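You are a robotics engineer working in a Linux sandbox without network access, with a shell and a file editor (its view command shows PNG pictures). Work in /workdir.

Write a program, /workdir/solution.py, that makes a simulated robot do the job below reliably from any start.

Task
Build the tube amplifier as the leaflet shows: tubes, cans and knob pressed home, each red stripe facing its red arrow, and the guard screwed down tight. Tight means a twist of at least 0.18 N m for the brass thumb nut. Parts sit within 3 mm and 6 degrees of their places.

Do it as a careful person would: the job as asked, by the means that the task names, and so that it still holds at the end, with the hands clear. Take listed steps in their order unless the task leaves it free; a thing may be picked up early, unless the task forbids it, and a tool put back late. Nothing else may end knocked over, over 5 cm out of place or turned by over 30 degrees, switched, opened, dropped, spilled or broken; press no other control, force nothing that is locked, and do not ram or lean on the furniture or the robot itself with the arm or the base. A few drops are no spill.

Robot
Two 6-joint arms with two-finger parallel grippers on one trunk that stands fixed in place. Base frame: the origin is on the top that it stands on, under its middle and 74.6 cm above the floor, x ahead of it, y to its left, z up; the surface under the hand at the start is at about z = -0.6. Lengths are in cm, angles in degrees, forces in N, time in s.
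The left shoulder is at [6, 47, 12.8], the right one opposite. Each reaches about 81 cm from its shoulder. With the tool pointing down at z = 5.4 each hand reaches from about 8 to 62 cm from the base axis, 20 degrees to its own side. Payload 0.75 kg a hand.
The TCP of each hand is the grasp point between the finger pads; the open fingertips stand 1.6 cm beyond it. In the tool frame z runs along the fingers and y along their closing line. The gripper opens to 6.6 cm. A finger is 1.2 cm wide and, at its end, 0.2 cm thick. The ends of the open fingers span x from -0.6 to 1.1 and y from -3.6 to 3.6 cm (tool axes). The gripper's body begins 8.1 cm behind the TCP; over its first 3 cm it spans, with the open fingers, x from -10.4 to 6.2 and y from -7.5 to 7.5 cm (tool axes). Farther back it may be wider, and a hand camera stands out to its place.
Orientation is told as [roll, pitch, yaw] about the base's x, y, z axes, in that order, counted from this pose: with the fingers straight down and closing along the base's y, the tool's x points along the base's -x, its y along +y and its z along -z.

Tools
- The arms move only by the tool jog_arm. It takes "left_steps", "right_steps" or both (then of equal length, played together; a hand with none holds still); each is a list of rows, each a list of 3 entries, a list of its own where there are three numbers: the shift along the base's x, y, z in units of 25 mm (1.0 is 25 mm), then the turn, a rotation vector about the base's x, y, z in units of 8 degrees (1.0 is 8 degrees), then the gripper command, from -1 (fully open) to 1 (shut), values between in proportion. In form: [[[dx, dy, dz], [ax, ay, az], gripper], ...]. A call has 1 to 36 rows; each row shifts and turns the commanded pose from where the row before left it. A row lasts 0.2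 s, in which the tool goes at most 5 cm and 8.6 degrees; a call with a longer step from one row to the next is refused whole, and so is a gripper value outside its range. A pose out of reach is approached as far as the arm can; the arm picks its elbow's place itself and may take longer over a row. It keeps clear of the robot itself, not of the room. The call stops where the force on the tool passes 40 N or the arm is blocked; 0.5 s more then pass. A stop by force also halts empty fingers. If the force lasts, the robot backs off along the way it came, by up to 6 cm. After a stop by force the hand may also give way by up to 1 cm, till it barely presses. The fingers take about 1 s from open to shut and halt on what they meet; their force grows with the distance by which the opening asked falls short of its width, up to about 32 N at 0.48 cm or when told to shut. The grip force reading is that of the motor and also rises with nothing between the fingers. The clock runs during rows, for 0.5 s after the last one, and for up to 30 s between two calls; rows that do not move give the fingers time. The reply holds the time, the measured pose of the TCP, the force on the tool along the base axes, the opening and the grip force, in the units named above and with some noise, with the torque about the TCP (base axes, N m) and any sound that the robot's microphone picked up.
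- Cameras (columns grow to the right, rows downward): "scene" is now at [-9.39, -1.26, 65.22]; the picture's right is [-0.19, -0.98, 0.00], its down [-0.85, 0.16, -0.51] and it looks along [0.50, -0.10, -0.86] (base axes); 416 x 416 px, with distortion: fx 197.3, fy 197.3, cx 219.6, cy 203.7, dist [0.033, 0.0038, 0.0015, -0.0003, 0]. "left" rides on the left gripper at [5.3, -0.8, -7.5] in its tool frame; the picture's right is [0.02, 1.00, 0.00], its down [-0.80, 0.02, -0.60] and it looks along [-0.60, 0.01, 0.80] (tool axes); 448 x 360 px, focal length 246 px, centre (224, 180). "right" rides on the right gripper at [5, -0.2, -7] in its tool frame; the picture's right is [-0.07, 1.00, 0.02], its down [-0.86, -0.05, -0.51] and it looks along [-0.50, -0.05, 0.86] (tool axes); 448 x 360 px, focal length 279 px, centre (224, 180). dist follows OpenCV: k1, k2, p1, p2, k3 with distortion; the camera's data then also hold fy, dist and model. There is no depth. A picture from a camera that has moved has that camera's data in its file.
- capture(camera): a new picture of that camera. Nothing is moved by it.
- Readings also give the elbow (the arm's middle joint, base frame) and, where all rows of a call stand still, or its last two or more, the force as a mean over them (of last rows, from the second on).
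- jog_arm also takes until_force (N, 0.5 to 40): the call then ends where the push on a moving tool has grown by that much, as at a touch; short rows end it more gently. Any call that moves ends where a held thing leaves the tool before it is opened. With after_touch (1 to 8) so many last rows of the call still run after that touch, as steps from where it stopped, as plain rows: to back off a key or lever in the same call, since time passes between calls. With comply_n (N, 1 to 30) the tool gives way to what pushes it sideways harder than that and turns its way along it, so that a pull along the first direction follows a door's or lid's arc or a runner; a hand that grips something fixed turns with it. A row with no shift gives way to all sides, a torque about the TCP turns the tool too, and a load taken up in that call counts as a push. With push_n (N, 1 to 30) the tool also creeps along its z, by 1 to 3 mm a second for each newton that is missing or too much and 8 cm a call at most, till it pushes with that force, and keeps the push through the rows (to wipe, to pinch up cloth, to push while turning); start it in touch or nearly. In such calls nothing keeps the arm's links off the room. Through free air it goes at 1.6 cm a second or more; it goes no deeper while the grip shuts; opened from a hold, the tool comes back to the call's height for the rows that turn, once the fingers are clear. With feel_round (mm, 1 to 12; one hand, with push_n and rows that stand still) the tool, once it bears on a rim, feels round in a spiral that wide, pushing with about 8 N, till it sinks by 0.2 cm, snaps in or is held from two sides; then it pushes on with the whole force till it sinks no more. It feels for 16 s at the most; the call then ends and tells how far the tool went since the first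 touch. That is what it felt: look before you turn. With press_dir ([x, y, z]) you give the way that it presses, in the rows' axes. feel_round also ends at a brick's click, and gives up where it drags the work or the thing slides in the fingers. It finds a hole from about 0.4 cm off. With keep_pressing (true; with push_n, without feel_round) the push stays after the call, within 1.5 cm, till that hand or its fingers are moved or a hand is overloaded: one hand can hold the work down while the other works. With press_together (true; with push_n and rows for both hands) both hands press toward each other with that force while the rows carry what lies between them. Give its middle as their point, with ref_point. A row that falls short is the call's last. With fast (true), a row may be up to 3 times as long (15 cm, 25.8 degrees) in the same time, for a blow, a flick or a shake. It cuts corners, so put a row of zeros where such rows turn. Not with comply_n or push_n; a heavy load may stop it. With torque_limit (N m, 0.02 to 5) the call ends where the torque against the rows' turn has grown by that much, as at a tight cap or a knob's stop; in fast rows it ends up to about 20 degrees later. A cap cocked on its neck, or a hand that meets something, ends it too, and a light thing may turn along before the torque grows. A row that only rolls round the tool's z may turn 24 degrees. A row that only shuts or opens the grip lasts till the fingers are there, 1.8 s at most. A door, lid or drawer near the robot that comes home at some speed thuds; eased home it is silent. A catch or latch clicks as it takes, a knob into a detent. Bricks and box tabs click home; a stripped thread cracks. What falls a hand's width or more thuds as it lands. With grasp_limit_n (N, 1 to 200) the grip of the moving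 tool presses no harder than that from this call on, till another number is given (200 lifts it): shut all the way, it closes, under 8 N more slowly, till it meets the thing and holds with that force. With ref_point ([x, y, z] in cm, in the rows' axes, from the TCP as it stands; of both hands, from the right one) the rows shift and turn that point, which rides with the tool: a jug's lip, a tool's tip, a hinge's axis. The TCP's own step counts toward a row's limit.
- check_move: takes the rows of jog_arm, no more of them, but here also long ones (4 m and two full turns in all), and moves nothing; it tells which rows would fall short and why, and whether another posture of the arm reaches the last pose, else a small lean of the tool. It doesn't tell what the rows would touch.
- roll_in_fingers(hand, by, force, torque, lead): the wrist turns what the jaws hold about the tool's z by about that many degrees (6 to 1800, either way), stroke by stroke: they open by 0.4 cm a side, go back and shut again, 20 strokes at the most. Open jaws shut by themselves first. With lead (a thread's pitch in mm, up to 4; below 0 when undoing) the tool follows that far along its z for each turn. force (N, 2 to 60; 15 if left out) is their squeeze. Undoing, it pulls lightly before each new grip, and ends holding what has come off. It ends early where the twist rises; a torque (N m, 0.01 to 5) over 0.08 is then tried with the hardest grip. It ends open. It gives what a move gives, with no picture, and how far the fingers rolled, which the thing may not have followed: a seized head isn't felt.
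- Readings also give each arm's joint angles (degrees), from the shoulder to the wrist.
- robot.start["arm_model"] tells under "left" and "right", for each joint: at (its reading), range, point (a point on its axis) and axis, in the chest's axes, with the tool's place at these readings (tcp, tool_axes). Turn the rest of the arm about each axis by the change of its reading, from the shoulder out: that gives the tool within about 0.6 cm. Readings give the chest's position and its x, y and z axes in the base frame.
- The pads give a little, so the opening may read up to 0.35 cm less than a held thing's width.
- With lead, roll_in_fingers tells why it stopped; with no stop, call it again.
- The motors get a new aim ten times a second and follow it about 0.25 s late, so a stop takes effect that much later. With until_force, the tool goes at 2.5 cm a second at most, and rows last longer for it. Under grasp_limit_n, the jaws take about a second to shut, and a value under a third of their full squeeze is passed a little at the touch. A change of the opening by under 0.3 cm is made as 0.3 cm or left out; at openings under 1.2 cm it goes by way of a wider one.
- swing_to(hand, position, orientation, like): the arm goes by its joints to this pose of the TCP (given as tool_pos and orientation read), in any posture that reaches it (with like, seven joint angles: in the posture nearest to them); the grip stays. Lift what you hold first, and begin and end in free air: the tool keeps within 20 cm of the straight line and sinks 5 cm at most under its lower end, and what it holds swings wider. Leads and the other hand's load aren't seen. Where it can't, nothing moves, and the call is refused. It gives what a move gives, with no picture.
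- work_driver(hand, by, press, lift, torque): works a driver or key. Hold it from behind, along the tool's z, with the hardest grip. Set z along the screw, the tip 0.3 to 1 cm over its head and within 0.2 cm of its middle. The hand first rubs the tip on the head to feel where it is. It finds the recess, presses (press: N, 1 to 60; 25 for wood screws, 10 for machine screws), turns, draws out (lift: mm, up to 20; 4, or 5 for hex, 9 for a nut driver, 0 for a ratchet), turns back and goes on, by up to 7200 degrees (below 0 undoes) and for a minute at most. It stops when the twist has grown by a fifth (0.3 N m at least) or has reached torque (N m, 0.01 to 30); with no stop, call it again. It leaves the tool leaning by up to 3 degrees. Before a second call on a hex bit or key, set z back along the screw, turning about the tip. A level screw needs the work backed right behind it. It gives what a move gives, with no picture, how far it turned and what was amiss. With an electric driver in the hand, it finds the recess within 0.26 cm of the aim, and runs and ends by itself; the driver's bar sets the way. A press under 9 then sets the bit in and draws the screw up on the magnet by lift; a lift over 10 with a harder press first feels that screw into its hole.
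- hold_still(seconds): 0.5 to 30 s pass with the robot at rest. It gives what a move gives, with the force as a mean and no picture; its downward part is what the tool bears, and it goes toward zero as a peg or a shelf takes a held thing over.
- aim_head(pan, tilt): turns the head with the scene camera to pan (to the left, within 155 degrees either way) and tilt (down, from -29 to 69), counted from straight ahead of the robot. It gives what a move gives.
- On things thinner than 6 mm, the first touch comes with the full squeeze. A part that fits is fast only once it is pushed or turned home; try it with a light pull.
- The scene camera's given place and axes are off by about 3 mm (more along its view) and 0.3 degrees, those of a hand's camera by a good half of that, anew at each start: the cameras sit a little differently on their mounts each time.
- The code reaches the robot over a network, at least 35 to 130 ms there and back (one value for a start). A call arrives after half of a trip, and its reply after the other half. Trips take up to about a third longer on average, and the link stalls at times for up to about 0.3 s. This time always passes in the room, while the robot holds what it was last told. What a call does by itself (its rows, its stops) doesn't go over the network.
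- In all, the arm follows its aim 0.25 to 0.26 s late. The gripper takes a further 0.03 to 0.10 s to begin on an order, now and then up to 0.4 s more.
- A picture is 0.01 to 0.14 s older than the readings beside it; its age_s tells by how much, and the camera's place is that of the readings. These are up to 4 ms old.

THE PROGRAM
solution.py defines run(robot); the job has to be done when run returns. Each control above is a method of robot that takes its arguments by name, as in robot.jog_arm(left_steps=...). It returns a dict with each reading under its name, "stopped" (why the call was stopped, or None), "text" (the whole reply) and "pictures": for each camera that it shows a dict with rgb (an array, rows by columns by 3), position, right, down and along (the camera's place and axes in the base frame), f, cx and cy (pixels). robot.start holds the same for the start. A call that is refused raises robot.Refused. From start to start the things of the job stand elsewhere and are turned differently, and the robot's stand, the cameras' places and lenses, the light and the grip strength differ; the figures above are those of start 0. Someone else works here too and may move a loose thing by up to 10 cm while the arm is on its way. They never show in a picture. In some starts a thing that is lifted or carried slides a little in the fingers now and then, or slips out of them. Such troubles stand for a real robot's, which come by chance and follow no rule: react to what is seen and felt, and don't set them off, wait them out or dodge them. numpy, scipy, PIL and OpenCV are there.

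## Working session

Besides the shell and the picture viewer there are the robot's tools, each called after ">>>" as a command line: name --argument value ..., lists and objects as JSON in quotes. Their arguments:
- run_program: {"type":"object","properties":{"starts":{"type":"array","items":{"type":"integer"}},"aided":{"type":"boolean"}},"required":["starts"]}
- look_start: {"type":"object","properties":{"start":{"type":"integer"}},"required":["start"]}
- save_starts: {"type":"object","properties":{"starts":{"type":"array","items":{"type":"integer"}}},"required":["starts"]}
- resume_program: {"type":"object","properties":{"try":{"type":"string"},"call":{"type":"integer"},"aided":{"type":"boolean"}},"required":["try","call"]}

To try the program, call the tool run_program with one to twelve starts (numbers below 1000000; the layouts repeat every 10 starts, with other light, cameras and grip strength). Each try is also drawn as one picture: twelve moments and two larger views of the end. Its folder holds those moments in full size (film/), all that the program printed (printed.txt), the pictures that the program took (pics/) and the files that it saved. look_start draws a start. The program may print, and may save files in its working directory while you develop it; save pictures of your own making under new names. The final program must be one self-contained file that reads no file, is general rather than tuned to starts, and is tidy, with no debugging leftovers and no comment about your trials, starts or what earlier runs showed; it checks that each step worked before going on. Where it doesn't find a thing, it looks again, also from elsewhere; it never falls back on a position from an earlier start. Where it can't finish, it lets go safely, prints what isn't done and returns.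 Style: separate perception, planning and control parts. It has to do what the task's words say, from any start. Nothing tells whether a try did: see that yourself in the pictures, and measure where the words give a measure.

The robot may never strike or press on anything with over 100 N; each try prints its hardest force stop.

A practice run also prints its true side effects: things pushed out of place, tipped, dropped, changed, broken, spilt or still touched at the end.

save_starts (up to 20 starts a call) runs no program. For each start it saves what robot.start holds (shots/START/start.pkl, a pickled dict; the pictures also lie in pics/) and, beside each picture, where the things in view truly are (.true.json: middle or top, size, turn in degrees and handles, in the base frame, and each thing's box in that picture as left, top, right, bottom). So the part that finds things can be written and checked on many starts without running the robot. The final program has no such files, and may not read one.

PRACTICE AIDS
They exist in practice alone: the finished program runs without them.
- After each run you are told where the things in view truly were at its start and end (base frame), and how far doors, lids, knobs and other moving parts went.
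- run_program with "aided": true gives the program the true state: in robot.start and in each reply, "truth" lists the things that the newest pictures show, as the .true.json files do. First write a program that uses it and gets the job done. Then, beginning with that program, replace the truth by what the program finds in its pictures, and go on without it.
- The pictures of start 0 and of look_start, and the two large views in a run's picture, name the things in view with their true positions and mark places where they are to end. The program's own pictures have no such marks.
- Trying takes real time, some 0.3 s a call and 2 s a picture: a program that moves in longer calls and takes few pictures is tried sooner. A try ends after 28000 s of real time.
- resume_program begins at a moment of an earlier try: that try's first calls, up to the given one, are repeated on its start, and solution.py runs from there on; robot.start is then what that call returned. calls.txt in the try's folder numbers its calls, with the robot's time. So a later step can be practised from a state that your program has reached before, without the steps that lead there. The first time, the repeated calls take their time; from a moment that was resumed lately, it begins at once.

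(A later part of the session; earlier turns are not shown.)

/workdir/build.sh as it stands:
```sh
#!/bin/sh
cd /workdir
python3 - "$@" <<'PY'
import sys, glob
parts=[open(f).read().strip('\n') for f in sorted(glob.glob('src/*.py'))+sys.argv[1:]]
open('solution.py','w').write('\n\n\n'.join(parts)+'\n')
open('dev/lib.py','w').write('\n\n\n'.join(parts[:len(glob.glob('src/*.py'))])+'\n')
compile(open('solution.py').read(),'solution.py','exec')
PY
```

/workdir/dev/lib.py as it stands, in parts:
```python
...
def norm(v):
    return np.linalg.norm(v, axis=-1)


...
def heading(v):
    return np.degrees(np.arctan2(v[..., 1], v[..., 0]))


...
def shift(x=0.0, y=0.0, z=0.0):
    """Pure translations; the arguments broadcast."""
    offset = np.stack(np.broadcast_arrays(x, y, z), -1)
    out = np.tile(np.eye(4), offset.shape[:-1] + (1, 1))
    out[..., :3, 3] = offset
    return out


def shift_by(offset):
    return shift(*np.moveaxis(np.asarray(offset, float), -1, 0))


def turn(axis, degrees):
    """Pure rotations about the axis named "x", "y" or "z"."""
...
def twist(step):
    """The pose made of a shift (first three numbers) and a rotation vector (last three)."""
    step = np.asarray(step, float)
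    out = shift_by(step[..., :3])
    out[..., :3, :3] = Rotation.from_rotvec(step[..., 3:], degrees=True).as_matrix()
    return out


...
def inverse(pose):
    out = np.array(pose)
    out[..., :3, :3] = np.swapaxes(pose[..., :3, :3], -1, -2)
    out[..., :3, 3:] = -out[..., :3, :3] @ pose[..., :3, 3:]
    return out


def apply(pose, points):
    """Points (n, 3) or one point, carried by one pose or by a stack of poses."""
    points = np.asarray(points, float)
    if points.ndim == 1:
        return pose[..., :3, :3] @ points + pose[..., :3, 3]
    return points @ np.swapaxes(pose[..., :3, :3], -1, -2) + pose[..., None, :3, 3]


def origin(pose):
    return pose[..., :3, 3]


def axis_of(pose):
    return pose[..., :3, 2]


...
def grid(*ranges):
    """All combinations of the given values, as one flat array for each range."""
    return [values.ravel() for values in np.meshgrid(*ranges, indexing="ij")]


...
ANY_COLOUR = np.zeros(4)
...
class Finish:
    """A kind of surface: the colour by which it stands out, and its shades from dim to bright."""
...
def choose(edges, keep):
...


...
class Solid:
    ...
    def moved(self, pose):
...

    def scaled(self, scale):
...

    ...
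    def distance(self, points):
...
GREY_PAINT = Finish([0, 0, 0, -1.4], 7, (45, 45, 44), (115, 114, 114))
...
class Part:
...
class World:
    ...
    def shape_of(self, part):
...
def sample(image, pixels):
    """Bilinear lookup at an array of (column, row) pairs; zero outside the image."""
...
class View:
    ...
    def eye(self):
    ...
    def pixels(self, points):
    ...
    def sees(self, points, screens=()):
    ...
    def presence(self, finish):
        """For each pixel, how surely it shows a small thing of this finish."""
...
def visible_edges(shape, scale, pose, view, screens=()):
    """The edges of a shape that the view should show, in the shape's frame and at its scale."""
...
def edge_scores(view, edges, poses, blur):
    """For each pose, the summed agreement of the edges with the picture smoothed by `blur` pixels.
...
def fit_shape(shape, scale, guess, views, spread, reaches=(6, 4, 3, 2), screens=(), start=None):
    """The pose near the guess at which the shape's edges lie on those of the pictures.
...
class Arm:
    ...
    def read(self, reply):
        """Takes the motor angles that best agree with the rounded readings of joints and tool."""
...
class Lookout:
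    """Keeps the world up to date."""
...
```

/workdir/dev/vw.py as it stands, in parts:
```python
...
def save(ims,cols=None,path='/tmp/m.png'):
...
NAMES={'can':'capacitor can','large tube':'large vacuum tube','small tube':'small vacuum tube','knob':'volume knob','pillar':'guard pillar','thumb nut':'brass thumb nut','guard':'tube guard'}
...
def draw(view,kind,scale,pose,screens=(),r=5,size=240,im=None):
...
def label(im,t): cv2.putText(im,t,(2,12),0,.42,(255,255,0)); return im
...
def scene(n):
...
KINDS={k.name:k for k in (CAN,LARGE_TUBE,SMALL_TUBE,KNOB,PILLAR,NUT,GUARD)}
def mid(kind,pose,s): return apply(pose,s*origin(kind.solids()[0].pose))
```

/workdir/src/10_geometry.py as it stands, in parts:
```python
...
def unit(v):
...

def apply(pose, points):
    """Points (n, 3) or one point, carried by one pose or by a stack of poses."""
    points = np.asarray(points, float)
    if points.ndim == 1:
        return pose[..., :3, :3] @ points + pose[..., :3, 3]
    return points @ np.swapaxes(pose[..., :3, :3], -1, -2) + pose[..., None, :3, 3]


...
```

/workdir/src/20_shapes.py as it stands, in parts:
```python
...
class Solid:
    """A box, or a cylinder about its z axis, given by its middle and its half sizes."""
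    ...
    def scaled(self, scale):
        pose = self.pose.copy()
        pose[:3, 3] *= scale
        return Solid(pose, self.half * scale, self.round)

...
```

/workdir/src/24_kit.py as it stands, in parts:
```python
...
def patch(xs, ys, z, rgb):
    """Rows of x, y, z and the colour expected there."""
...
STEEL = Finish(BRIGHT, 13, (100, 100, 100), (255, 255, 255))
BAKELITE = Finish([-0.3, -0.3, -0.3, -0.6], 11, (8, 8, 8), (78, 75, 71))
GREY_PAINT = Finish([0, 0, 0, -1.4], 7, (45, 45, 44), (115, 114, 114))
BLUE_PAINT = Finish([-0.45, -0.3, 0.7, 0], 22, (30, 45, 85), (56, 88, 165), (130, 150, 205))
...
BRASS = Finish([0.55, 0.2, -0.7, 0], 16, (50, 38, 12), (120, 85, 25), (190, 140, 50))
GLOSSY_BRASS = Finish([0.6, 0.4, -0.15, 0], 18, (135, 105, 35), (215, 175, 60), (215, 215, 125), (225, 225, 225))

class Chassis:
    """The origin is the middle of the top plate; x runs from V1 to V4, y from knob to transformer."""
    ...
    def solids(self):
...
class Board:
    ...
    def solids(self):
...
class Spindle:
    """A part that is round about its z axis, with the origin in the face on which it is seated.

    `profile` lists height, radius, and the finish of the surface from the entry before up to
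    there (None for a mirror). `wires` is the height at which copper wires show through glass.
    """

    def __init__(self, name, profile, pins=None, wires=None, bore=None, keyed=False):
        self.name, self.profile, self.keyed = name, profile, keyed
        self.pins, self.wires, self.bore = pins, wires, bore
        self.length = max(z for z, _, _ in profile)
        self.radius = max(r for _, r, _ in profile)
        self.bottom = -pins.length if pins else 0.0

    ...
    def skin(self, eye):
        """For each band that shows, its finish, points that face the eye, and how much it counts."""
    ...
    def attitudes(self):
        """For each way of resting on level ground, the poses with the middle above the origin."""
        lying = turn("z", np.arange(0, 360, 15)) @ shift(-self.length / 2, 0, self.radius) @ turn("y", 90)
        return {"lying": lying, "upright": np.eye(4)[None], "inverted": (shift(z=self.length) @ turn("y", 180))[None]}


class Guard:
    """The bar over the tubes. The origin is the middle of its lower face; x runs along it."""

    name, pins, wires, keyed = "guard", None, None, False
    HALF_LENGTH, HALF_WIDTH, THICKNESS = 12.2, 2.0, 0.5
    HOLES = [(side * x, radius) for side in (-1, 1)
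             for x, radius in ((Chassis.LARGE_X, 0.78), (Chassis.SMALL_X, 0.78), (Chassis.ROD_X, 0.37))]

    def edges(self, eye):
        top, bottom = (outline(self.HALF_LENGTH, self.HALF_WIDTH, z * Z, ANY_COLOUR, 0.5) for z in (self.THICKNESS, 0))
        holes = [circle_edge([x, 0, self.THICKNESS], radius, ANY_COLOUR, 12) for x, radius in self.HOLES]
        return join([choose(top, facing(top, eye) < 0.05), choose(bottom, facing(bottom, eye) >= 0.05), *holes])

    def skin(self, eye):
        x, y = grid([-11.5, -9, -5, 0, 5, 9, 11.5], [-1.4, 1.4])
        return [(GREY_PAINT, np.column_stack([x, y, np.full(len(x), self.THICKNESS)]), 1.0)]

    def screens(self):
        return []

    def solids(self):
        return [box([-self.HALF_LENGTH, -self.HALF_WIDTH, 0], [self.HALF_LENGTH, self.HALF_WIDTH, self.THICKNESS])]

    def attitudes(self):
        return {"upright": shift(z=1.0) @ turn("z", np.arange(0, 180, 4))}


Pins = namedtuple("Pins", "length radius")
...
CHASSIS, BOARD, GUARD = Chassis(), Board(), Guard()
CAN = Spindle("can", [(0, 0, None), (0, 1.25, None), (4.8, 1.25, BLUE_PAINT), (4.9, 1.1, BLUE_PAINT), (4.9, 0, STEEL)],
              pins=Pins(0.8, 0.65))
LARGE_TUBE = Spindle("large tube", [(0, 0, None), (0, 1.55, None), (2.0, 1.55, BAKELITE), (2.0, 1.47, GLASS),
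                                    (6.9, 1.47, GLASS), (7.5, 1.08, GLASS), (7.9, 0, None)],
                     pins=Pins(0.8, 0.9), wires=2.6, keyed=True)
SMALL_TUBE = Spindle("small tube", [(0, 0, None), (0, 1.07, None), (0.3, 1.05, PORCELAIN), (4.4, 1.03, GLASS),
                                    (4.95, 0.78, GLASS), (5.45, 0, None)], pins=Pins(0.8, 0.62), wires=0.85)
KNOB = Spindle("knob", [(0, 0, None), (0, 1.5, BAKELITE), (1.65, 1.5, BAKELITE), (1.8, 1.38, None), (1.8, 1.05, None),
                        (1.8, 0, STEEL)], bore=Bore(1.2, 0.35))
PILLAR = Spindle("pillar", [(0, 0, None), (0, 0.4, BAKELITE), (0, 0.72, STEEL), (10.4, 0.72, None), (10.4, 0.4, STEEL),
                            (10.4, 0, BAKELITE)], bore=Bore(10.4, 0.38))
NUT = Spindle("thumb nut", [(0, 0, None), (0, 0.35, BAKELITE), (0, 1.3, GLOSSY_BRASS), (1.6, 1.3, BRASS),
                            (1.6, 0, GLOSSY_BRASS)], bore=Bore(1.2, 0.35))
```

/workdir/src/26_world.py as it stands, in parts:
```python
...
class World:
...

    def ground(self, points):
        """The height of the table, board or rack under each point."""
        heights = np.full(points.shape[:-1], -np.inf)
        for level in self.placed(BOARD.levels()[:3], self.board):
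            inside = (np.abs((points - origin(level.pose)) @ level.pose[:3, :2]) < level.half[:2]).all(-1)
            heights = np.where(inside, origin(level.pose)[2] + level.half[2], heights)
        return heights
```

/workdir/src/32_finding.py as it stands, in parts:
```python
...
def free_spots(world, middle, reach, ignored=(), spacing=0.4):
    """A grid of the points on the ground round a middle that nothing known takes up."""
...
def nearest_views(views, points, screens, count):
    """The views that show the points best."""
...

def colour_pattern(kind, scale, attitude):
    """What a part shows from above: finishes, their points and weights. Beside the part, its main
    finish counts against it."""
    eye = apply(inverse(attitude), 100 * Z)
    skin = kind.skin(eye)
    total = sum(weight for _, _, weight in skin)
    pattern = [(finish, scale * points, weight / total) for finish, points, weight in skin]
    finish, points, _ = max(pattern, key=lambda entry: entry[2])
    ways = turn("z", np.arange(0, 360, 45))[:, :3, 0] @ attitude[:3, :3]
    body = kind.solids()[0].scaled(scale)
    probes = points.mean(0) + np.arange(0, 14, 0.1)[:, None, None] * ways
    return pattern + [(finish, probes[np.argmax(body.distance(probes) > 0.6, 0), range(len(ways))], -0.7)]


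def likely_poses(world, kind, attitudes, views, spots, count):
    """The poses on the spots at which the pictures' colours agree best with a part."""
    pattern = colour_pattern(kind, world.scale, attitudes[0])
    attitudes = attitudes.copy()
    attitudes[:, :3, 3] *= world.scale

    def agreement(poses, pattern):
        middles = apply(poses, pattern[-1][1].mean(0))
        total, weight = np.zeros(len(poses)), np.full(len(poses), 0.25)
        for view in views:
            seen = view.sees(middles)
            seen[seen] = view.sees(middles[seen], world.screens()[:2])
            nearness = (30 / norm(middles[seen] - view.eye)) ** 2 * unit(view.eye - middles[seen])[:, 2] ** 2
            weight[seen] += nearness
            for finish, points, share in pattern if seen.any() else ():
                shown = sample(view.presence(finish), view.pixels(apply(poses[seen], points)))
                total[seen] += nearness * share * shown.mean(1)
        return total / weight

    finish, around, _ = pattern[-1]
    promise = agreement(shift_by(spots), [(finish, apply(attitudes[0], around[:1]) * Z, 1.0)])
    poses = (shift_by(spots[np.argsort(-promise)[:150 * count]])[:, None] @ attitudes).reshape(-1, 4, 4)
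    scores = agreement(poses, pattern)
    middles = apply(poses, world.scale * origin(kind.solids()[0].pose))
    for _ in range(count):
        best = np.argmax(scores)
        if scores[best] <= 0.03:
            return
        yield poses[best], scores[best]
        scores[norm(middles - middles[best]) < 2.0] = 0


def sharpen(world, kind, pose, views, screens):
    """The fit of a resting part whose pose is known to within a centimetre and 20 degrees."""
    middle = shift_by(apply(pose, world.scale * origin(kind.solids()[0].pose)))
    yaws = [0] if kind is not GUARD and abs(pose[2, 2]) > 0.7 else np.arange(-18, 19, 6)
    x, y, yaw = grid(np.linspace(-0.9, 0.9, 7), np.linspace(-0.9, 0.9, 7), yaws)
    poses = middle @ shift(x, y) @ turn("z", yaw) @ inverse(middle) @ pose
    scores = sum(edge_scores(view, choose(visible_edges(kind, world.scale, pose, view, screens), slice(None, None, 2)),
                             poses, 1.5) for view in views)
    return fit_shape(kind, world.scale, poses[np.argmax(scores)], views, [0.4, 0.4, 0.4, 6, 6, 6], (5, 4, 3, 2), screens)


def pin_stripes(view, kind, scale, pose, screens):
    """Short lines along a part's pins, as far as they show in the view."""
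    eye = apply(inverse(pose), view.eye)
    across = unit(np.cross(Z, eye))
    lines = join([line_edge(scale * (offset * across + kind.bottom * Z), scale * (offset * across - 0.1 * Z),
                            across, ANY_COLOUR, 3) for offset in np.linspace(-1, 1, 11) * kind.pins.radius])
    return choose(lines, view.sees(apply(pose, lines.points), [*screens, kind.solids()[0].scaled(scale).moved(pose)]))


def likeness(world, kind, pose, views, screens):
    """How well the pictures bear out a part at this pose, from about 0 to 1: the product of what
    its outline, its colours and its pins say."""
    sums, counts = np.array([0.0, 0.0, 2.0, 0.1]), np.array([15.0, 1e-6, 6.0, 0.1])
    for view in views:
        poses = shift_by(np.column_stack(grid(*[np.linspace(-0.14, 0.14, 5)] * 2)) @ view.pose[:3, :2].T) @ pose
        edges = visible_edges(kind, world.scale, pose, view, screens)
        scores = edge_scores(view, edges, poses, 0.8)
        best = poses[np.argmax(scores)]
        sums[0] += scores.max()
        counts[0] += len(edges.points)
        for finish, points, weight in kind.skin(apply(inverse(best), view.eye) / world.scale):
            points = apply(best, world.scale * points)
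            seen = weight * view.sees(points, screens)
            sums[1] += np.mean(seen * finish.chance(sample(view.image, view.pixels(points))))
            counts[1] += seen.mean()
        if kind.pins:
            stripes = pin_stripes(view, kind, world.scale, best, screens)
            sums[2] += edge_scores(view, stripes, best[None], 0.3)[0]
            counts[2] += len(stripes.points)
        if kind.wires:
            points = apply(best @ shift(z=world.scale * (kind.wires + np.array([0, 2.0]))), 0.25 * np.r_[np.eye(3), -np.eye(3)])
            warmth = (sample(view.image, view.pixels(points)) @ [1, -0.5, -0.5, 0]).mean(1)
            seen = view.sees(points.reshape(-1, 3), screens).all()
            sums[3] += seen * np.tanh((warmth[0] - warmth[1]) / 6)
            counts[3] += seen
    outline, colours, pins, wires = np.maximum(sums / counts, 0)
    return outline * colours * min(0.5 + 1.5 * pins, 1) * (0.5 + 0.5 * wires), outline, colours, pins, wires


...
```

```bash
cd /workdir && python3 - <<'E'
p='src/32_finding.py'; s=open(p).read()
a=s.index('def sharpen('); b=s.index('def pin_stripes(')
s=s[:a]+'''def search_pose(kind, scale, guess, views, spread, screens=()):
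    """Fits a part that may be off from the guess by the spread, along and about its axes."""
    middle = kind.solids()[0].scaled(scale).pose
    scatter = np.random.default_rng(0).normal(0, 1, (400, 6)) * spread
    scatter[0] = 0
    pose = guess
    for share, blur in ((1.0, 3.0), (0.7, 1.5), (0.4, 1.5), (0.2, 0.8)):
        poses = pose @ middle @ twist(share * scatter) @ inverse(middle)
        scores = sum(edge_scores(view, choose(visible_edges(kind, scale, pose, view, screens), slice(None, None, 2)),
                                 poses, blur) for view in views)
        pose = poses[np.argmax(scores)]
    return fit_shape(kind, scale, guess, views, spread, (4, 3, 2), screens, start=pose)


'''+s[b:]
a=s.index('def likeness(')
s=s[:a]+'''def copper_glow(view, kind, scale, pose, screens):
    """Whether a tube's glass is warmer where its wires should be than farther up, and whether that shows."""
    points = apply(pose @ shift(z=scale * (kind.wires + np.array([0, 2.0]))), 0.25 * np.r_[np.eye(3), -np.eye(3)])
    warmth = (sample(view.image, view.pixels(points)) @ [1, -0.5, -0.5, 0]).mean(1)
    return np.array([np.tanh((warmth[0] - warmth[1]) / 6), 1]) * view.sees(points.reshape(-1, 3), screens).all()


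def likeness(kind, scale, pose, views, screens=()):
    """How well the pictures bear out a part at this pose, from 0 to about 1: the product of what
    its outline, colours, pins and wires say. Each of these is kept as a sum and a count."""
    outline, colours, pins, wires = np.array([[0, 15], [0, 1e-6], [2, 6], [0.1, 0.1]])
    for view in views:
        poses = shift_by(np.column_stack(grid(*[np.linspace(-0.14, 0.14, 5)] * 2)) @ view.pose[:3, :2].T) @ pose
        edges = visible_edges(kind, scale, pose, view, screens)
        scores = edge_scores(view, edges, poses, 0.8)
        best = poses[np.argmax(scores)]
        outline += scores.max(), len(edges.points)
        for finish, points, weight in kind.skin(apply(inverse(best), view.eye) / scale):
            points = apply(best, scale * points)
            seen = weight * view.sees(points, screens)
            colours += np.mean(seen * finish.chance(sample(view.image, view.pixels(points)))), seen.mean()
        if kind.pins:
            stripes = pin_stripes(view, kind, scale, best, screens)
            pins += max(edge_scores(view, stripes, best[None], 0.3)[0], 0), len(stripes.points)
        if kind.wires:
            wires += copper_glow(view, kind, scale, best, screens)
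    outline, colours, pins, wires = (max(total / count, 0) for total, count in (outline, colours, pins, wires))
    return outline * colours * min(0.5 + 1.5 * pins, 1) * (0.5 + 0.5 * wires) / kind.plainness


Sight = namedtuple("Sight", "likeness kind pose")


def landmarks(kind, scale, pose):
    """The middle of a part and points all round it."""
    body = kind.solids()[0].scaled(scale).moved(pose)
    return apply(body.pose, body.half * np.array([0 * X, X, -X, Y, -Y, Z, -Z]))


def recognise(kind, scale, guess, views, screens):
    """The best sight of a resting part near the guess, either end first."""
    body = kind.solids()[0].scaled(scale).pose
    lying = abs(guess[2, 2]) < 0.6
    spread = [1, 0.5, 0.4, 1, 2, 3] if kind is GUARD else [0.35, 0.35, 0.6 if lying else 0.25, 8, 8, 0.01]
    sights = []
    for flip in turn("x", [0, 180] if lying else [0]):
        pose = search_pose(kind, scale, guess @ body @ flip @ inverse(body), views, spread, screens).pose
        sights.append(Sight(likeness(kind, scale, pose, views, screens), kind, pose))
    return max(sights, key=lambda sight: sight.likeness)


def sights_of(world, kind, views, spots, count, ignored=()):
    """Poses at which a part of this kind may rest on the spots, the likeliest one first."""
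    screens = world.screens(*ignored)
    sights = []
    for chance, attitudes in kind.attitudes():
        for guess in likely_poses(world, kind, attitudes, views, spots, round(count * chance ** 2)):
            chosen = nearest_views(views, landmarks(kind, world.scale, guess), screens, 3)
            if chosen:
                sight = recognise(kind, world.scale, guess, chosen, screens)
                sights.append(sight._replace(likeness=chance * sight.likeness))
    return sorted(sights, key=lambda sight: -sight.likeness)


def distinct_parts(world, sights, wanted):
    """Of the sights, the likeliest ones that take up no common room, as many of each kind as wanted."""
    parts = []
    for sight in sorted(sights, key=lambda sight: -sight.likeness):
        points = landmarks(sight.kind, world.scale, sight.pose)
        core = (points + points[0]) / 2
        free = all(world.shape_of(part)[0].distance(core).min() > 0 for part in parts)
        if free and sum(part.kind is sight.kind for part in parts) < wanted.count(sight.kind):
            parts.append(Part(sight.kind, sight.pose))
            parts[-1].l = sight.likeness
    return parts
'''
s=s.replace("yield poses[best], scores[best]","yield poses[best]")
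open(p,'w').write(s)

p='src/24_kit.py'; s=open(p).read()
s=s.replace('''    def __init__(self, name, profile, pins=None, wires=None, bore=None, keyed=False):
        self.name, self.profile, self.keyed = name, profile, keyed
''','''    def __init__(self, name, profile, plainness, rests, pins=None, wires=None, bore=None, keyed=False):
        self.name, self.profile, self.keyed = name, profile, keyed
        self.plainness, self.rests = plainness, rests
''')
s=s.replace('''`wires` is the height at which copper wires show through glass.
''','''`plainness` is how well a clear picture of it scores. `rests` weighs
    lying, standing and standing on its head. `wires` is the height at which copper shows through glass.
''')
s=s.replace('''        """For each way of resting on level ground, the poses with the middle above the origin."""''','''        """For each way of resting on level ground, its weight and its poses about the origin."""''')
s=s.replace('''        return {"lying": lying, "upright": np.eye(4)[None], "inverted": (shift(z=self.length) @ turn("y", 180))[None]}''','''        ways = lying, turn("y", [0]), shift(z=self.length) @ turn("y", [180])
        return [(chance, poses) for chance, poses in zip(self.rests, ways) if chance]''')
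s=s.replace('''return {"upright": shift(z=1.0) @ turn("z", np.arange(0, 180, 4))}''','''return [(1.0, shift(z=1.0) @ turn("z", np.arange(0, 180, 4)))]''')
s=s.replace('name, pins, wires, keyed = "guard", None, None, False','name, plainness, pins, wires, keyed = "guard", 0.7, None, None, False')
s=s.replace('''              pins=Pins(0.8, 0.65))''','''              0.55, (1, 0.9, 0.6), pins=Pins(0.8, 0.65))''')
s=s.replace('''                     pins=Pins(0.8, 0.9), wires''','''                     0.3, (1, 0.8, 0), pins=Pins(0.8, 0.9), wires''')
s=s.replace('''(5.45, 0, None)], pins=''','''(5.45, 0, None)],
                     0.42, (1, 0.7, 0), pins=''')
s=s.replace('(1.8, 0, STEEL)], bore','(1.8, 0, STEEL)], 0.65, (0.6, 1, 0.6), bore').replace('(10.4, 0, BAKELITE)], bore','(10.4, 0, BAKELITE)], 0.6, (0.7, 1, 0), bore').replace('(1.6, 0, GLOSSY_BRASS)], bore','(1.6, 0, GLOSSY_BRASS)], 0.6, (0.7, 1, 0.8), bore')
s=s.replace("(10.4, 0.72, None)","(10.4, 0.72, CHROME)")
s=s.replace("BAKELITE = Finish","CHROME = Finish(ANY_COLOUR, 40, (30, 30, 30), (255, 255, 255))\nBAKELITE = Finish")
open(p,'w').write(s)
E
./build.sh; cd dev; cat > h6.py <<'E'
from vw import *
import sys,time
ALL=[CAN,CAN,LARGE_TUBE,LARGE_TUBE,SMALL_TUBE,SMALL_TUBE,KNOB,PILLAR,PILLAR,GUARD,NUT,NUT]
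ims=[]
for n in map(int,sys.argv[1].split(',')):
    V,W,T,off=scene(n); S=[v for v in V if v.info['tag']=='survey']; t0=time.time()
    spots=free_spots(W,Lookout.WORK_MIDDLE,Lookout.WORK_REACH)
    C=[s for k in KINDS.values() for s in sights_of(W,k,S,spots,8)]
    P=distinct_parts(W,C,ALL+list(KINDS.values()))
    line=''
    for k in KINDS.values():
        tr=np.array([t['centre'] for t in T if t['name']==NAMES[k.name]])+off; line+=' |'+k.name[:3]
        for j,p in enumerate([p for p in P if p.kind is k]):
            m=mid(k,p.pose,W.scale); d=norm(tr-m).min()
            line+=f' {p.l:.2f}'+('' if d<1.2 else f'F[{m[0]:.0f},{m[1]:.0f}]')
            if j<ALL.count(k) and k.pins: ims.append(label(draw(nearest_views(S,landmarks(k,W.scale,p.pose),[],1)[0],k,W.scale,p.pose,r=5.5,size=130),f'{n} {p.l:.2f}'))
    print(n,f'{time.time()-t0:.0f}s',line)
save(ims,12)
E
python3 h6.py 0,1,2,3,4,5,6,7,8,9
```

```text
Traceback (most recent call last):
  File "/workdir/dev/h6.py", line 8, in <module>
    C=[s for k in KINDS.values() for s in sights_of(W,k,S,spots,8)]
                                          ~~~~~~~~~^^^^^^^^^^^^^^^
  File "/workdir/dev/lib.py", line 1042, in sights_of
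    for guess in likely_poses(world, kind, attitudes, views, spots, round(count * chance ** 2)):
                 ~~~~~~~~~~~~^^^^^^^^^^^^^^^^^^^^^^^^^^^^^^^^^^^^^^^^^^^^^^^^^^^^^^^^^^^^^^^^^^
  File "/workdir/dev/lib.py", line 933, in likely_poses
    pattern = colour_pattern(kind, world.scale, attitudes[0])
  File "/workdir/dev/lib.py", line 924, in colour_pattern
    finish, points, _ = max(pattern, key=lambda entry: entry[2])
                        ~~~^^^^^^^^^^^^^^^^^^^^^^^^^^^^^^^^^^^^^
ValueError: max() iterable argument is empty
```

View /tmp/m.png

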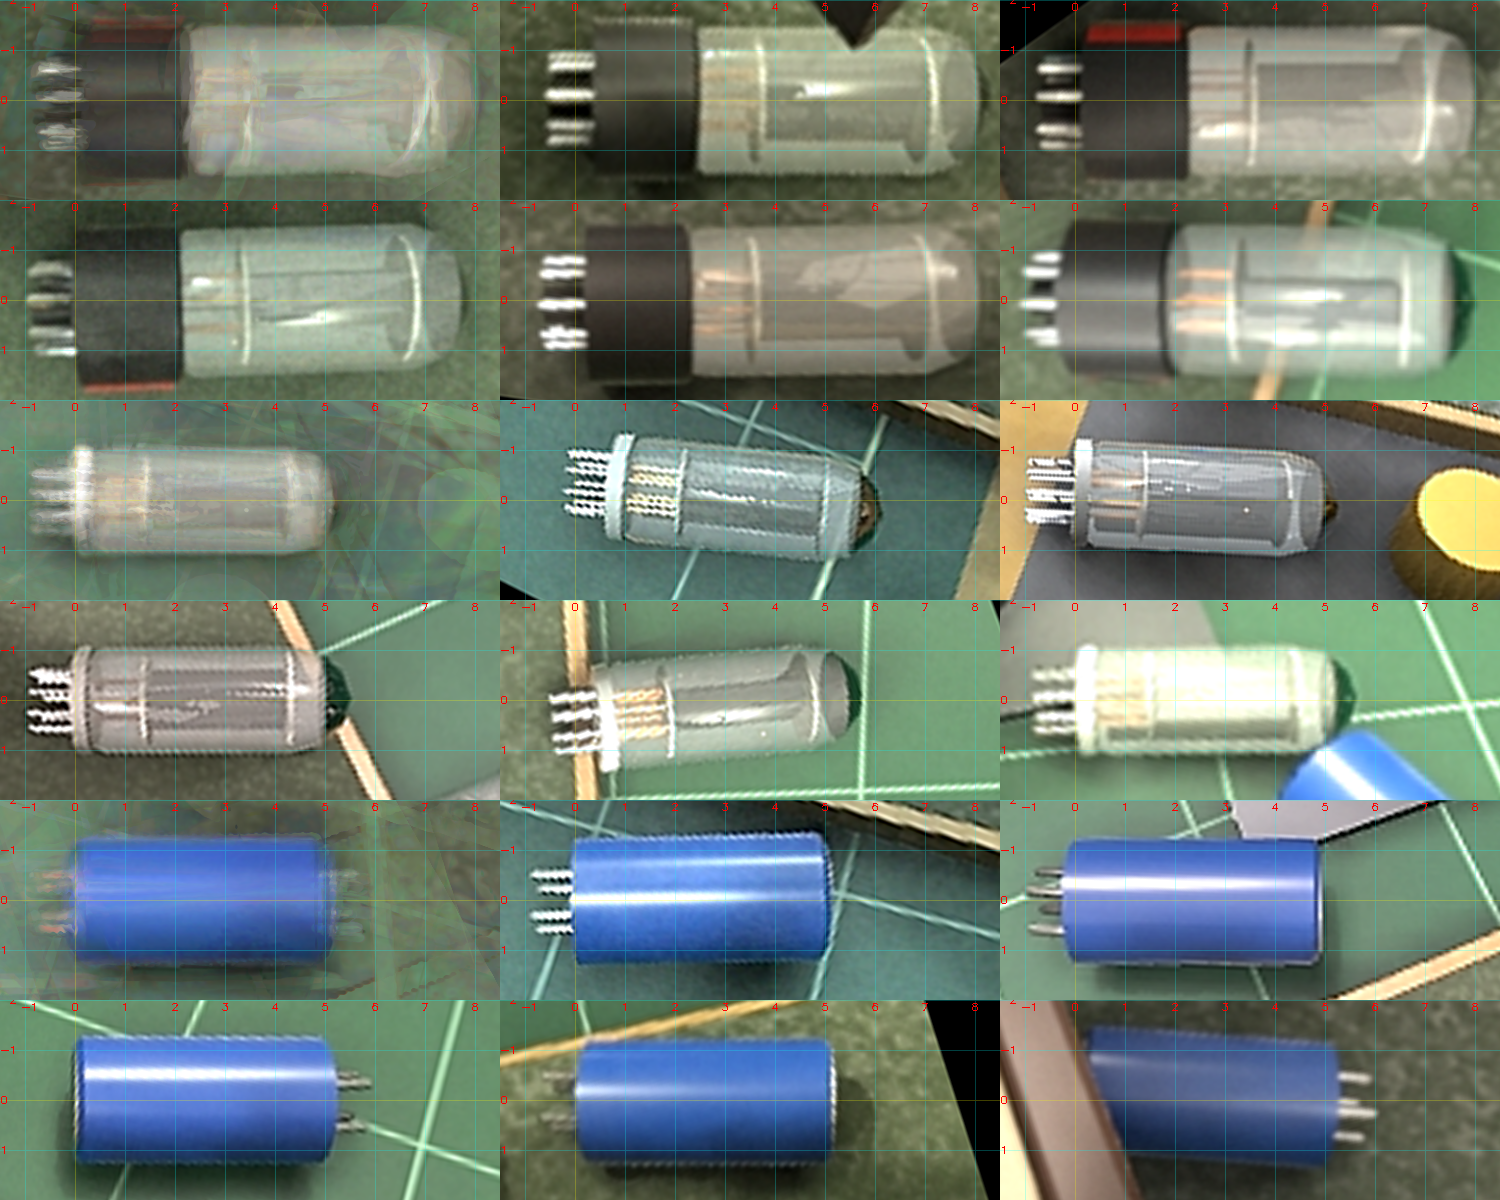

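```bash
cd /workdir && python3 - <<'E'
p='src/24_kit.py'; s=open(p).read()
s=s.replace('CAN = Spindle("can", [(0, 0, None), (0, 1.25, None), (4.8, 1.25, BLUE_PAINT), (4.9, 1.1, BLUE_PAINT), (4.9, 0, STEEL)],\n              0.55','CAN = Spindle("can", [(0, 0, None), (0, 1.25, BLUE_PAINT), (4.8, 1.25, BLUE_PAINT), (4.9, 1.1, BLUE_PAINT),\n                      (4.9, 0, STEEL)], 0.55')
open(p,'w').write(s)
p='src/32_finding.py'; s=open(p).read()
a=s.index('    sights = []\n    for chance, attitudes'); b=s.index('def distinct_parts')
s=s[:a]+'''    guesses = [(chance, guess) for chance, attitudes in kind.attitudes()
               for guess in likely_poses(world, kind, attitudes, views, spots, round(count * chance ** 2))]
    if kind.pins:
        guesses += [(1.0, shift_by(hole)) for hole in world.rack_holes() if norm(spots - hole).min() < 1]
    sights = []
    for chance, guess in guesses:
        chosen = nearest_views(views, landmarks(kind, world.scale, guess), screens, 3)
        if chosen:
            sight = recognise(kind, world.scale, guess, chosen, screens)
            sights.append(sight._replace(likeness=chance * sight.likeness))
    return sorted(sights, key=lambda sight: -sight.likeness)


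'''+s[b:]
open(p,'w').write(s)
p='src/26_world.py'; s=open(p).read()
s=s.replace('''    def ground(self''','''    def rack_holes(self):
        return apply(self.board, self.scale * (BOARD.RACK + np.array(BOARD.HOLES) * [1, 1, 0]))

    def ground(self''')
open(p,'w').write(s)
E
./build.sh; cd dev; python3 h6.py 0,1,2,3,4,5,6,7,8,9
```

```text
0 17s  |can 1.01 0.88 0.00F[34,23] |lar 0.81 0.71 0.00F[14,-55] |sma 1.24 0.28 0.05F[14,-37] |kno 1.05 0.07F[29,-44] |pil 1.20 1.15 0.27F[16,42] |thu 0.95 0.94 0.30F[33,-58] |gua 0.91 0.08F[15,46]
1 18s  |can 1.03 0.76 0.00F[15,57] |lar 0.67 0.00F[15,-40] 0.00F[24,-23] |sma 0.76 0.51 0.40F[41,45] |kno 1.03 0.09F[37,34] |pil 1.06 0.90 0.21F[24,25] |thu 0.85 0.06F[22,-50] 0.02F[27,-50] |gua 0.14F[12,55] 0.12F[23,-28]
2 16s  |can 1.18 0.72 0.03F[10,44] |lar 1.10 1.03 0.15F[17,-57] |sma 1.34 0.47 0.04F[16,39] |kno 1.11 0.16F[9,42] |pil 1.16 1.11 0.40F[27,-19] |thu 0.95 0.88 0.21F[32,-38] |gua 1.07 0.06F[9,48]
3 17s  |can 0.84 0.80 0.00F[38,32] |lar 0.85 0.79 0.00F[16,54] |sma 0.56 0.15 0.04F[16,39] |kno 1.05 0.00F[16,-41] |pil 1.15 0.90 0.31F[47,42] |thu 1.04 0.93 0.08F[20,-38] |gua 1.03 0.01F[16,-22]
4 18s  |can 1.21 1.09 0.00F[27,28] |lar 1.28 0.87 0.00F[35,35] |sma 0.59 0.59 0.04F[15,57] |kno 1.17 0.00F[18,48] |pil 1.10 0.99 0.10F[28,-27] |thu 1.06 0.96 0.17F[28,-43] |gua 0.94
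5 17s  |can 0.86 0.62 0.00F[35,28] |lar 1.21 0.76 0.00F[53,33] |sma 0.83 0.66 0.06F[15,-37] |kno 1.15 0.04F[16,-56] |pil 1.15 0.97 0.36F[23,28] |thu 0.95 0.88 0.20F[25,-66] |gua 1.10 0.15F[20,-19]
6 17s  |can 1.28 0.75 0.00F[23,62] |lar 1.12 0.85 0.01F[15,-38] |sma 0.71 0.43 0.03F[14,-37] |kno 1.03 0.04F[13,-49] |pil 0.99 0.97 0.40F[30,49] |thu 1.04 1.01 0.14F[23,-34] |gua 0.85 0.25F[7,55]
7 16s  |can 1.06 0.96 0.00F[17,-38] |lar 1.00 0.40 0.00F[27,-22] |sma 0.51 0.28 0.04F[16,-39] |kno 0.53 0.00F[11,43] |pil 1.18 0.89 0.32F[24,28] |thu 0.94 0.85 0.14F[31,-56] |gua 1.06 0.18F[27,-34]
8 16s  |can 0.98 0.87 0.00F[35,29] |lar 0.84 0.77 0.00F[16,-39] |sma 0.61 0.27 0.04F[15,37] |kno 1.18 0.06F[9,42] |pil 1.05 0.95 0.22F[38,24] |thu 0.08F[37,-42] 0.08F[31,-50] 0.02F[45,-50] |gua 0.92 0.16F[29,-38]
9 16s  |can 1.01 0.89 0.00F[36,23] |lar 0.44 0.41 0.03F[16,-38] |sma 1.20 1.10 0.06F[15,-37] |kno 1.15 0.69F[13,-30] |pil 1.14 1.13 0.20F[15,-32] |thu 0.98 0.14F[23,-52] 0.12F[37,-56] |gua 0.92 0.42F[28,-42]
```

```bash
cd /workdir && python3 - <<'E'
p='src/32_finding.py'; s=open(p).read()
s=s.replace('''    promise = agreement(shift_by(spots), [(finish, apply(attitudes[0], around[:1]) * Z, 1.0)])
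''','''    around = apply(attitudes[0], around)
    middle = around[:1] * Z
    ring = middle + norm(around - around.mean(0)).min() * turn("z", np.arange(0, 360, 45))[:, :3, 0]
    promise = agreement(shift_by(spots), [(finish, middle, 1.0), (finish, ring, -1.0)])
''').replace("range(len(ways))], -0.7)]","range(len(ways))], -1.0)]").replace("if scores[best] <= 0.03:","if scores[best] <= 0:")
open(p,'w').write(s)
E
./build.sh; cd dev; python3 h6.py 0,1,3,7,8,9
```

```text
0 17s  |can 1.01 0.88 0.02F[16,46] |lar 0.81 0.68 0.00F[13,-55] |sma 1.24 0.28 0.08F[14,38] |kno 1.05 0.02F[29,-44] |pil 1.21 1.14 0.19F[19,17] |thu 0.95 0.94 0.23F[36,-54] |gua 0.23F[28,-45] 0.08F[15,46]
1 18s  |can 1.03 0.76 0.01F[37,60] |lar 0.67 0.00F[13,56] 0.00F[15,-38] |sma 0.76 0.51 0.40F[41,45] |kno 1.03 0.09F[37,34] |pil 1.06 0.90 0.26F[18,0] |thu 0.85 0.78 0.11F[31,-36] |gua 0.12F[23,-28] 0.06F[18,-30]
3 17s  |can 0.85 0.84 0.00F[16,39] |lar 0.85 0.79 0.00F[10,41] |sma 0.56 0.15 0.00F[24,39] |kno 1.05 0.04F[47,23] |pil 1.15 0.90 0.21F[18,12] |thu 1.04 0.93 0.22F[25,-46] |gua 0.93 0.06F[16,48]
7 16s  |can 1.06 0.96 0.00F[25,53] |lar 1.02 0.40 0.00F[27,-22] |sma 0.52 0.28 0.00F[28,32] |kno 0.53 0.00F[16,-43] |pil 1.18 0.89 0.17F[16,-47] |thu 0.94 0.85 0.14F[31,-56] |gua 1.06 0.18F[27,-34]
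8 16s  |can 0.98 0.87 0.00F[35,29] |lar 0.79 0.76 0.00F[16,-39] |sma 0.58 0.27 0.04F[15,37] |kno 1.18 0.06F[9,42] |pil 1.05 0.95 0.18F[17,-50] |thu 0.64 0.08F[37,-42] 0.02F[31,-50] |gua 0.92 0.10F[29,-37]
9 16s  |can 1.01 0.89 0.00F[31,47] |lar 0.44 0.41 0.03F[16,-57] |sma 1.20 1.10 0.05F[34,64] |kno 1.15 0.69F[13,-30] |pil 1.14 1.13 0.20F[15,-32] |thu 0.98 0.14F[23,-52] 0.09F[29,-47] |gua 0.52F[26,-23] 0.42F[28,-42]
```

View /tmp/m.png

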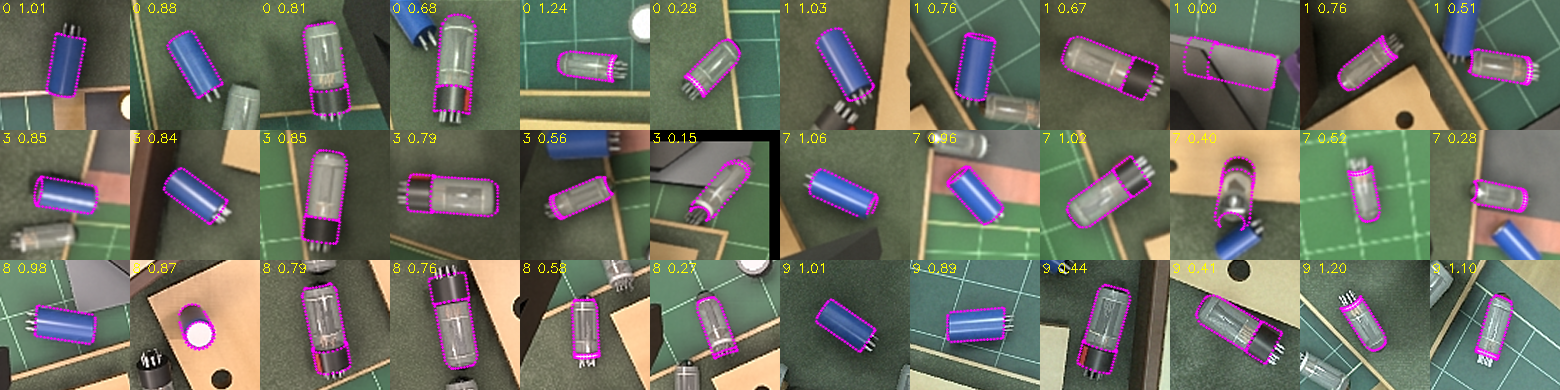

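```bash
cd /workdir/dev; cat > h7.py <<'E'
from vw import *
ims=[]
for n,name,f in ((8,'thumb nut',GLOSSY_BRASS),(9,'thumb nut',GLOSSY_BRASS),(0,'guard',GREY_PAINT),(1,'guard',GREY_PAINT)):
    V,W,T,off=scene(n); S=[v for v in V if v.info['tag']=='survey']
    c=[np.array(t['centre'])+off for t in T if t['name']==NAMES[name]][-1]
    for v in (nearest_views(S,c[None],[],2)*2)[:2]:
        ims+=[v.image[...,:3].clip(0,255).astype(np.uint8),np.dstack([v.presence(f)*255]*3).astype(np.uint8)]
save([cv2.resize(i,None,fx=.7,fy=.7,interpolation=cv2.INTER_AREA) for i in ims],4)
E
python3 h7.py
```

```text
(no output)
```

View /tmp/m.png

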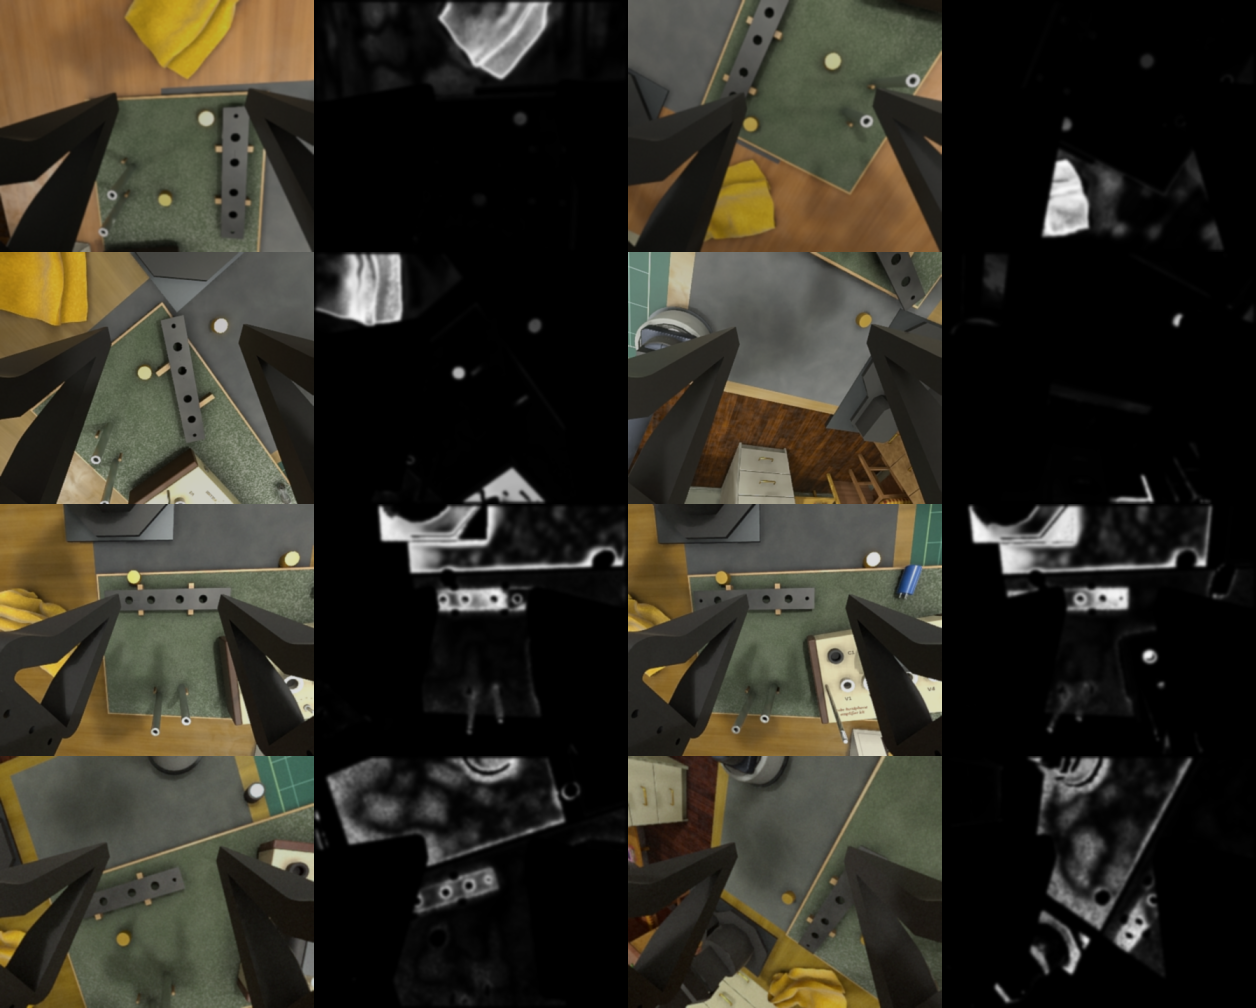

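```bash
cd /workdir && python3 - <<'E'
p='src/32_finding.py'; s=open(p).read()
a=s.index('def colour_pattern('); b=s.index('def search_pose(')
s=s[:a]+'''def colour_pattern(kind, scale, attitude):
    """What a part shows from above: finishes, their points and weights. Beside the part, its main
    finish counts against it."""
    skin = kind.skin(apply(inverse(attitude), 100 * Z))
    total = sum(weight for _, _, weight in skin)
    pattern = [(finish, scale * points, weight / total) for finish, points, weight in skin]
    finish, points, _ = max(pattern, key=lambda entry: entry[2])
    x, y = grid(*[np.arange(-14, 14, 0.2)] * 2)
    level = points.mean(0) + np.column_stack([x, y]) @ attitude[:2, :3]
    beside = level[np.abs(kind.solids()[0].scaled(scale).distance(level) - 0.6) < 0.1]
    return pattern + [(finish, beside[::len(beside) // 13 | 1], -1.0)]


def colour_scores(world, pattern, poses, views):
    """For each pose, how well the pictures show the pattern."""
    middles = apply(poses, pattern[-1][1].mean(0))
    total, weight = np.zeros(len(poses)), np.full(len(poses), 0.25)
    for view in views:
        seen = view.sees(middles)
        seen[seen] = view.sees(middles[seen], world.screens()[:2])
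        nearness = (30 / norm(middles[seen] - view.eye)) ** 2 * unit(view.eye - middles[seen])[:, 2] ** 2
        weight[seen] += nearness
        for finish, points, share in pattern if seen.any() else ():
            shown = sample(view.presence(finish), view.pixels(apply(poses[seen], points)))
            total[seen] += nearness * share * shown.mean(1)
    return total / weight


def likely_poses(world, kind, attitudes, views, spots, count):
    """The poses on the spots at which the pictures' colours agree best with a part. The spots are
    first sifted by those points of its pattern that hardly move as it turns."""
    attitudes = sized(attitudes, world.scale)
    pattern = colour_pattern(kind, world.scale, attitudes[0])
    core = []
    for finish, points, share in pattern:
        points = apply(attitudes[0], points)
        core.append((finish, apply(turn("z", np.arange(0, 360, 60)), points[np.argmin(norm(points[:, :2]))]), share))
    promise = colour_scores(world, core, shift_by(spots), views)
    poses = (shift_by(spots[np.argsort(-promise)[:150 * count]])[:, None] @ attitudes).reshape(-1, 4, 4)
    scores = colour_scores(world, pattern, poses, views)
    middles = apply(poses, world.scale * origin(kind.solids()[0].pose))
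    for _ in range(count):
        best = np.argmax(scores)
        if scores[best] <= 0:
            return
        yield poses[best]
        scores[norm(middles - middles[best]) < 2.0] = 0


'''+s[b:]
open(p,'w').write(s)
p='src/10_geometry.py'; s=open(p).read()
s=s.replace('''def apply(pose, points):''','''def sized(pose, scale):
    """A pose within a thing that is this many times its nominal size."""
    out = np.array(pose)
    out[..., :3, 3] *= scale
    return out


def apply(pose, points):''')
open(p,'w').write(s)
p='src/20_shapes.py'; s=open(p).read()
s=s.replace('''        pose = self.pose.copy()
        pose[:3, 3] *= scale
        return Solid(pose, self.half * scale, self.round)''','''        return Solid(sized(self.pose, scale), self.half * scale, self.round)''')
open(p,'w').write(s)
p='src/24_kit.py'; s=open(p).read()
s=s.replace("GLOSSY_BRASS = Finish([0.6, 0.4, -0.15, 0], 18, (135, 105, 35), (215, 175, 60), (215, 215, 125), (225, 225, 225))","GLOSSY_BRASS = Finish([0.6, 0.4, -0.15, 0], 24, (135, 105, 35), (195, 165, 60), (190, 190, 110), (195, 195, 185),\n                      (255, 255, 250))")
s=s.replace('''        x, y = grid([-11.5, -9, -5, 0, 5, 9, 11.5], [-1.4, 1.4])
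        return [(GREY_PAINT, np.column_stack([x, y, np.full(len(x), self.THICKNESS)]), 1.0)]''','''        xs = [x for x, _ in self.HOLES]
        return [(GREY_PAINT, patch(xs, [-1.4, 1.4], self.THICKNESS, ()), 1.0),
                (BAKELITE, patch([x for x, radius in self.HOLES if radius > 0.5], [0], self.THICKNESS, ()), 0.8)]''')
s=s.replace('shift(z=1.0) @ turn("z", np.arange(0, 180, 4)))]','shift(z=1.0) @ turn("z", np.arange(0, 360, 5)) @ shift(Chassis.LARGE_X))]')
open(p,'w').write(s)
E
./build.sh; cd dev; python3 h6.py 0,1,3,7,8,9
```

```text
0 20s  |can 1.01 0.88 0.00F[34,23] |lar 0.68 0.01F[15,47] 0.00F[13,-55] |sma 1.24 0.28 0.11F[41,24] |kno 1.05 0.13F[41,29] |pil 1.21 1.14 0.27F[38,13] |thu 0.85 0.71 0.02F[34,-57] |gua 0.91 0.27F[29,-47]
1 20s  |can 1.03 0.76 0.02F[16,-24] |lar 0.90 0.69 0.00F[15,-39] |sma 0.76 0.70 0.00F[32,29] |kno 1.03 0.10F[37,35] |pil 1.06 0.90 0.26F[18,0] |thu 1.26 1.18 0.07F[22,-50] |gua 0.73 0.09F[15,-48]
3 20s  |can 0.85 0.83 0.00F[37,32] |lar 0.85 0.76 0.00F[10,41] |sma 0.81 0.16 0.04F[16,39] |kno 1.05 0.06F[47,23] |pil 1.15 0.90 0.25F[14,8] |thu 1.25 0.87 0.10F[35,43] |gua 0.80 0.07F[17,-48]
7 18s  |can 1.06 0.96 0.00F[25,53] |lar 1.00 0.40 0.00F[14,44] |sma 0.53 0.30 0.07F[37,-34] |kno 0.53 0.00F[10,43] |pil 1.18 0.89 0.18F[16,-45] |thu 1.11 1.06 0.20F[31,-57] |gua 1.06 0.37F[15,-45]
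8 17s  |can 0.98 0.87 0.00F[35,29] |lar 0.77 0.76 0.00F[16,-39] |sma 0.58 0.49 0.04F[15,37] |kno 1.18 0.06F[13,-56] |pil 1.05 0.95 0.34F[17,-48] |thu 1.27 1.03 0.11F[25,37] |gua 0.81 0.09F[10,48]
9 17s  |can 0.89 0.89 0.00F[36,23] |lar 0.44 0.41 0.00F[7,43] |sma 1.20 1.09 0.03F[34,64] |kno 1.15 0.00F[9,42] |pil 1.13 1.11 0.20F[15,-32] |thu 1.36 1.05 0.08F[21,-65] |gua 0.92 0.10F[9,-43]
```

```bash
cd /workdir/dev; cat > h8.py <<'E'
from vw import *
V,W,T,off=scene(0); S=[v for v in V if v.info['tag']=='survey']; k=LARGE_TUBE
spots=free_spots(W,Lookout.WORK_MIDDLE,Lookout.WORK_REACH)
for g in likely_poses(W,k,k.attitudes()[0][1],S,spots,8):
    ch=nearest_views(S,landmarks(k,W.scale,g),W.screens(),3); s=recognise(k,W.scale,g,ch,W.screens())
    print(mid(k,g,W.scale),heading(axis_of(g)).round(),len(ch),'->',mid(k,s.pose,W.scale),heading(axis_of(s.pose)).round(),round(s.likeness,2))
E
python3 h8.py
```

```text
[45.  13.2  1.8] -105.0 3 -> [45.15 12.88  1.95] -103.0 0.68
[15.8  47.2   0.81] -105.0 1 -> [15.13 46.82  0.89] 81.0 0.01
[ 13.4  -55.2    0.81] -45.0 3 -> [ 13.2  -54.76   0.53] -40.0 0.0
[40.2 25.6  1.8] -60.0 3 -> [41.24 24.25  2.05] 102.0 0.07
[ 15.   -51.6    0.81] -30.0 3 -> [ 14.77 -52.52   1.19] -44.0 0.0
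[45.  10.8  1.8] 90.0 3 -> [45.13 12.89  1.97] -102.0 0.68
[ 13.8  -36.8    0.81] -15.0 3 -> [ 13.98 -37.59   0.68] -24.0 0.0
[19.   16.    0.81] -90.0 3 -> [19.2  15.38  0.66] -89.0 0.01
```

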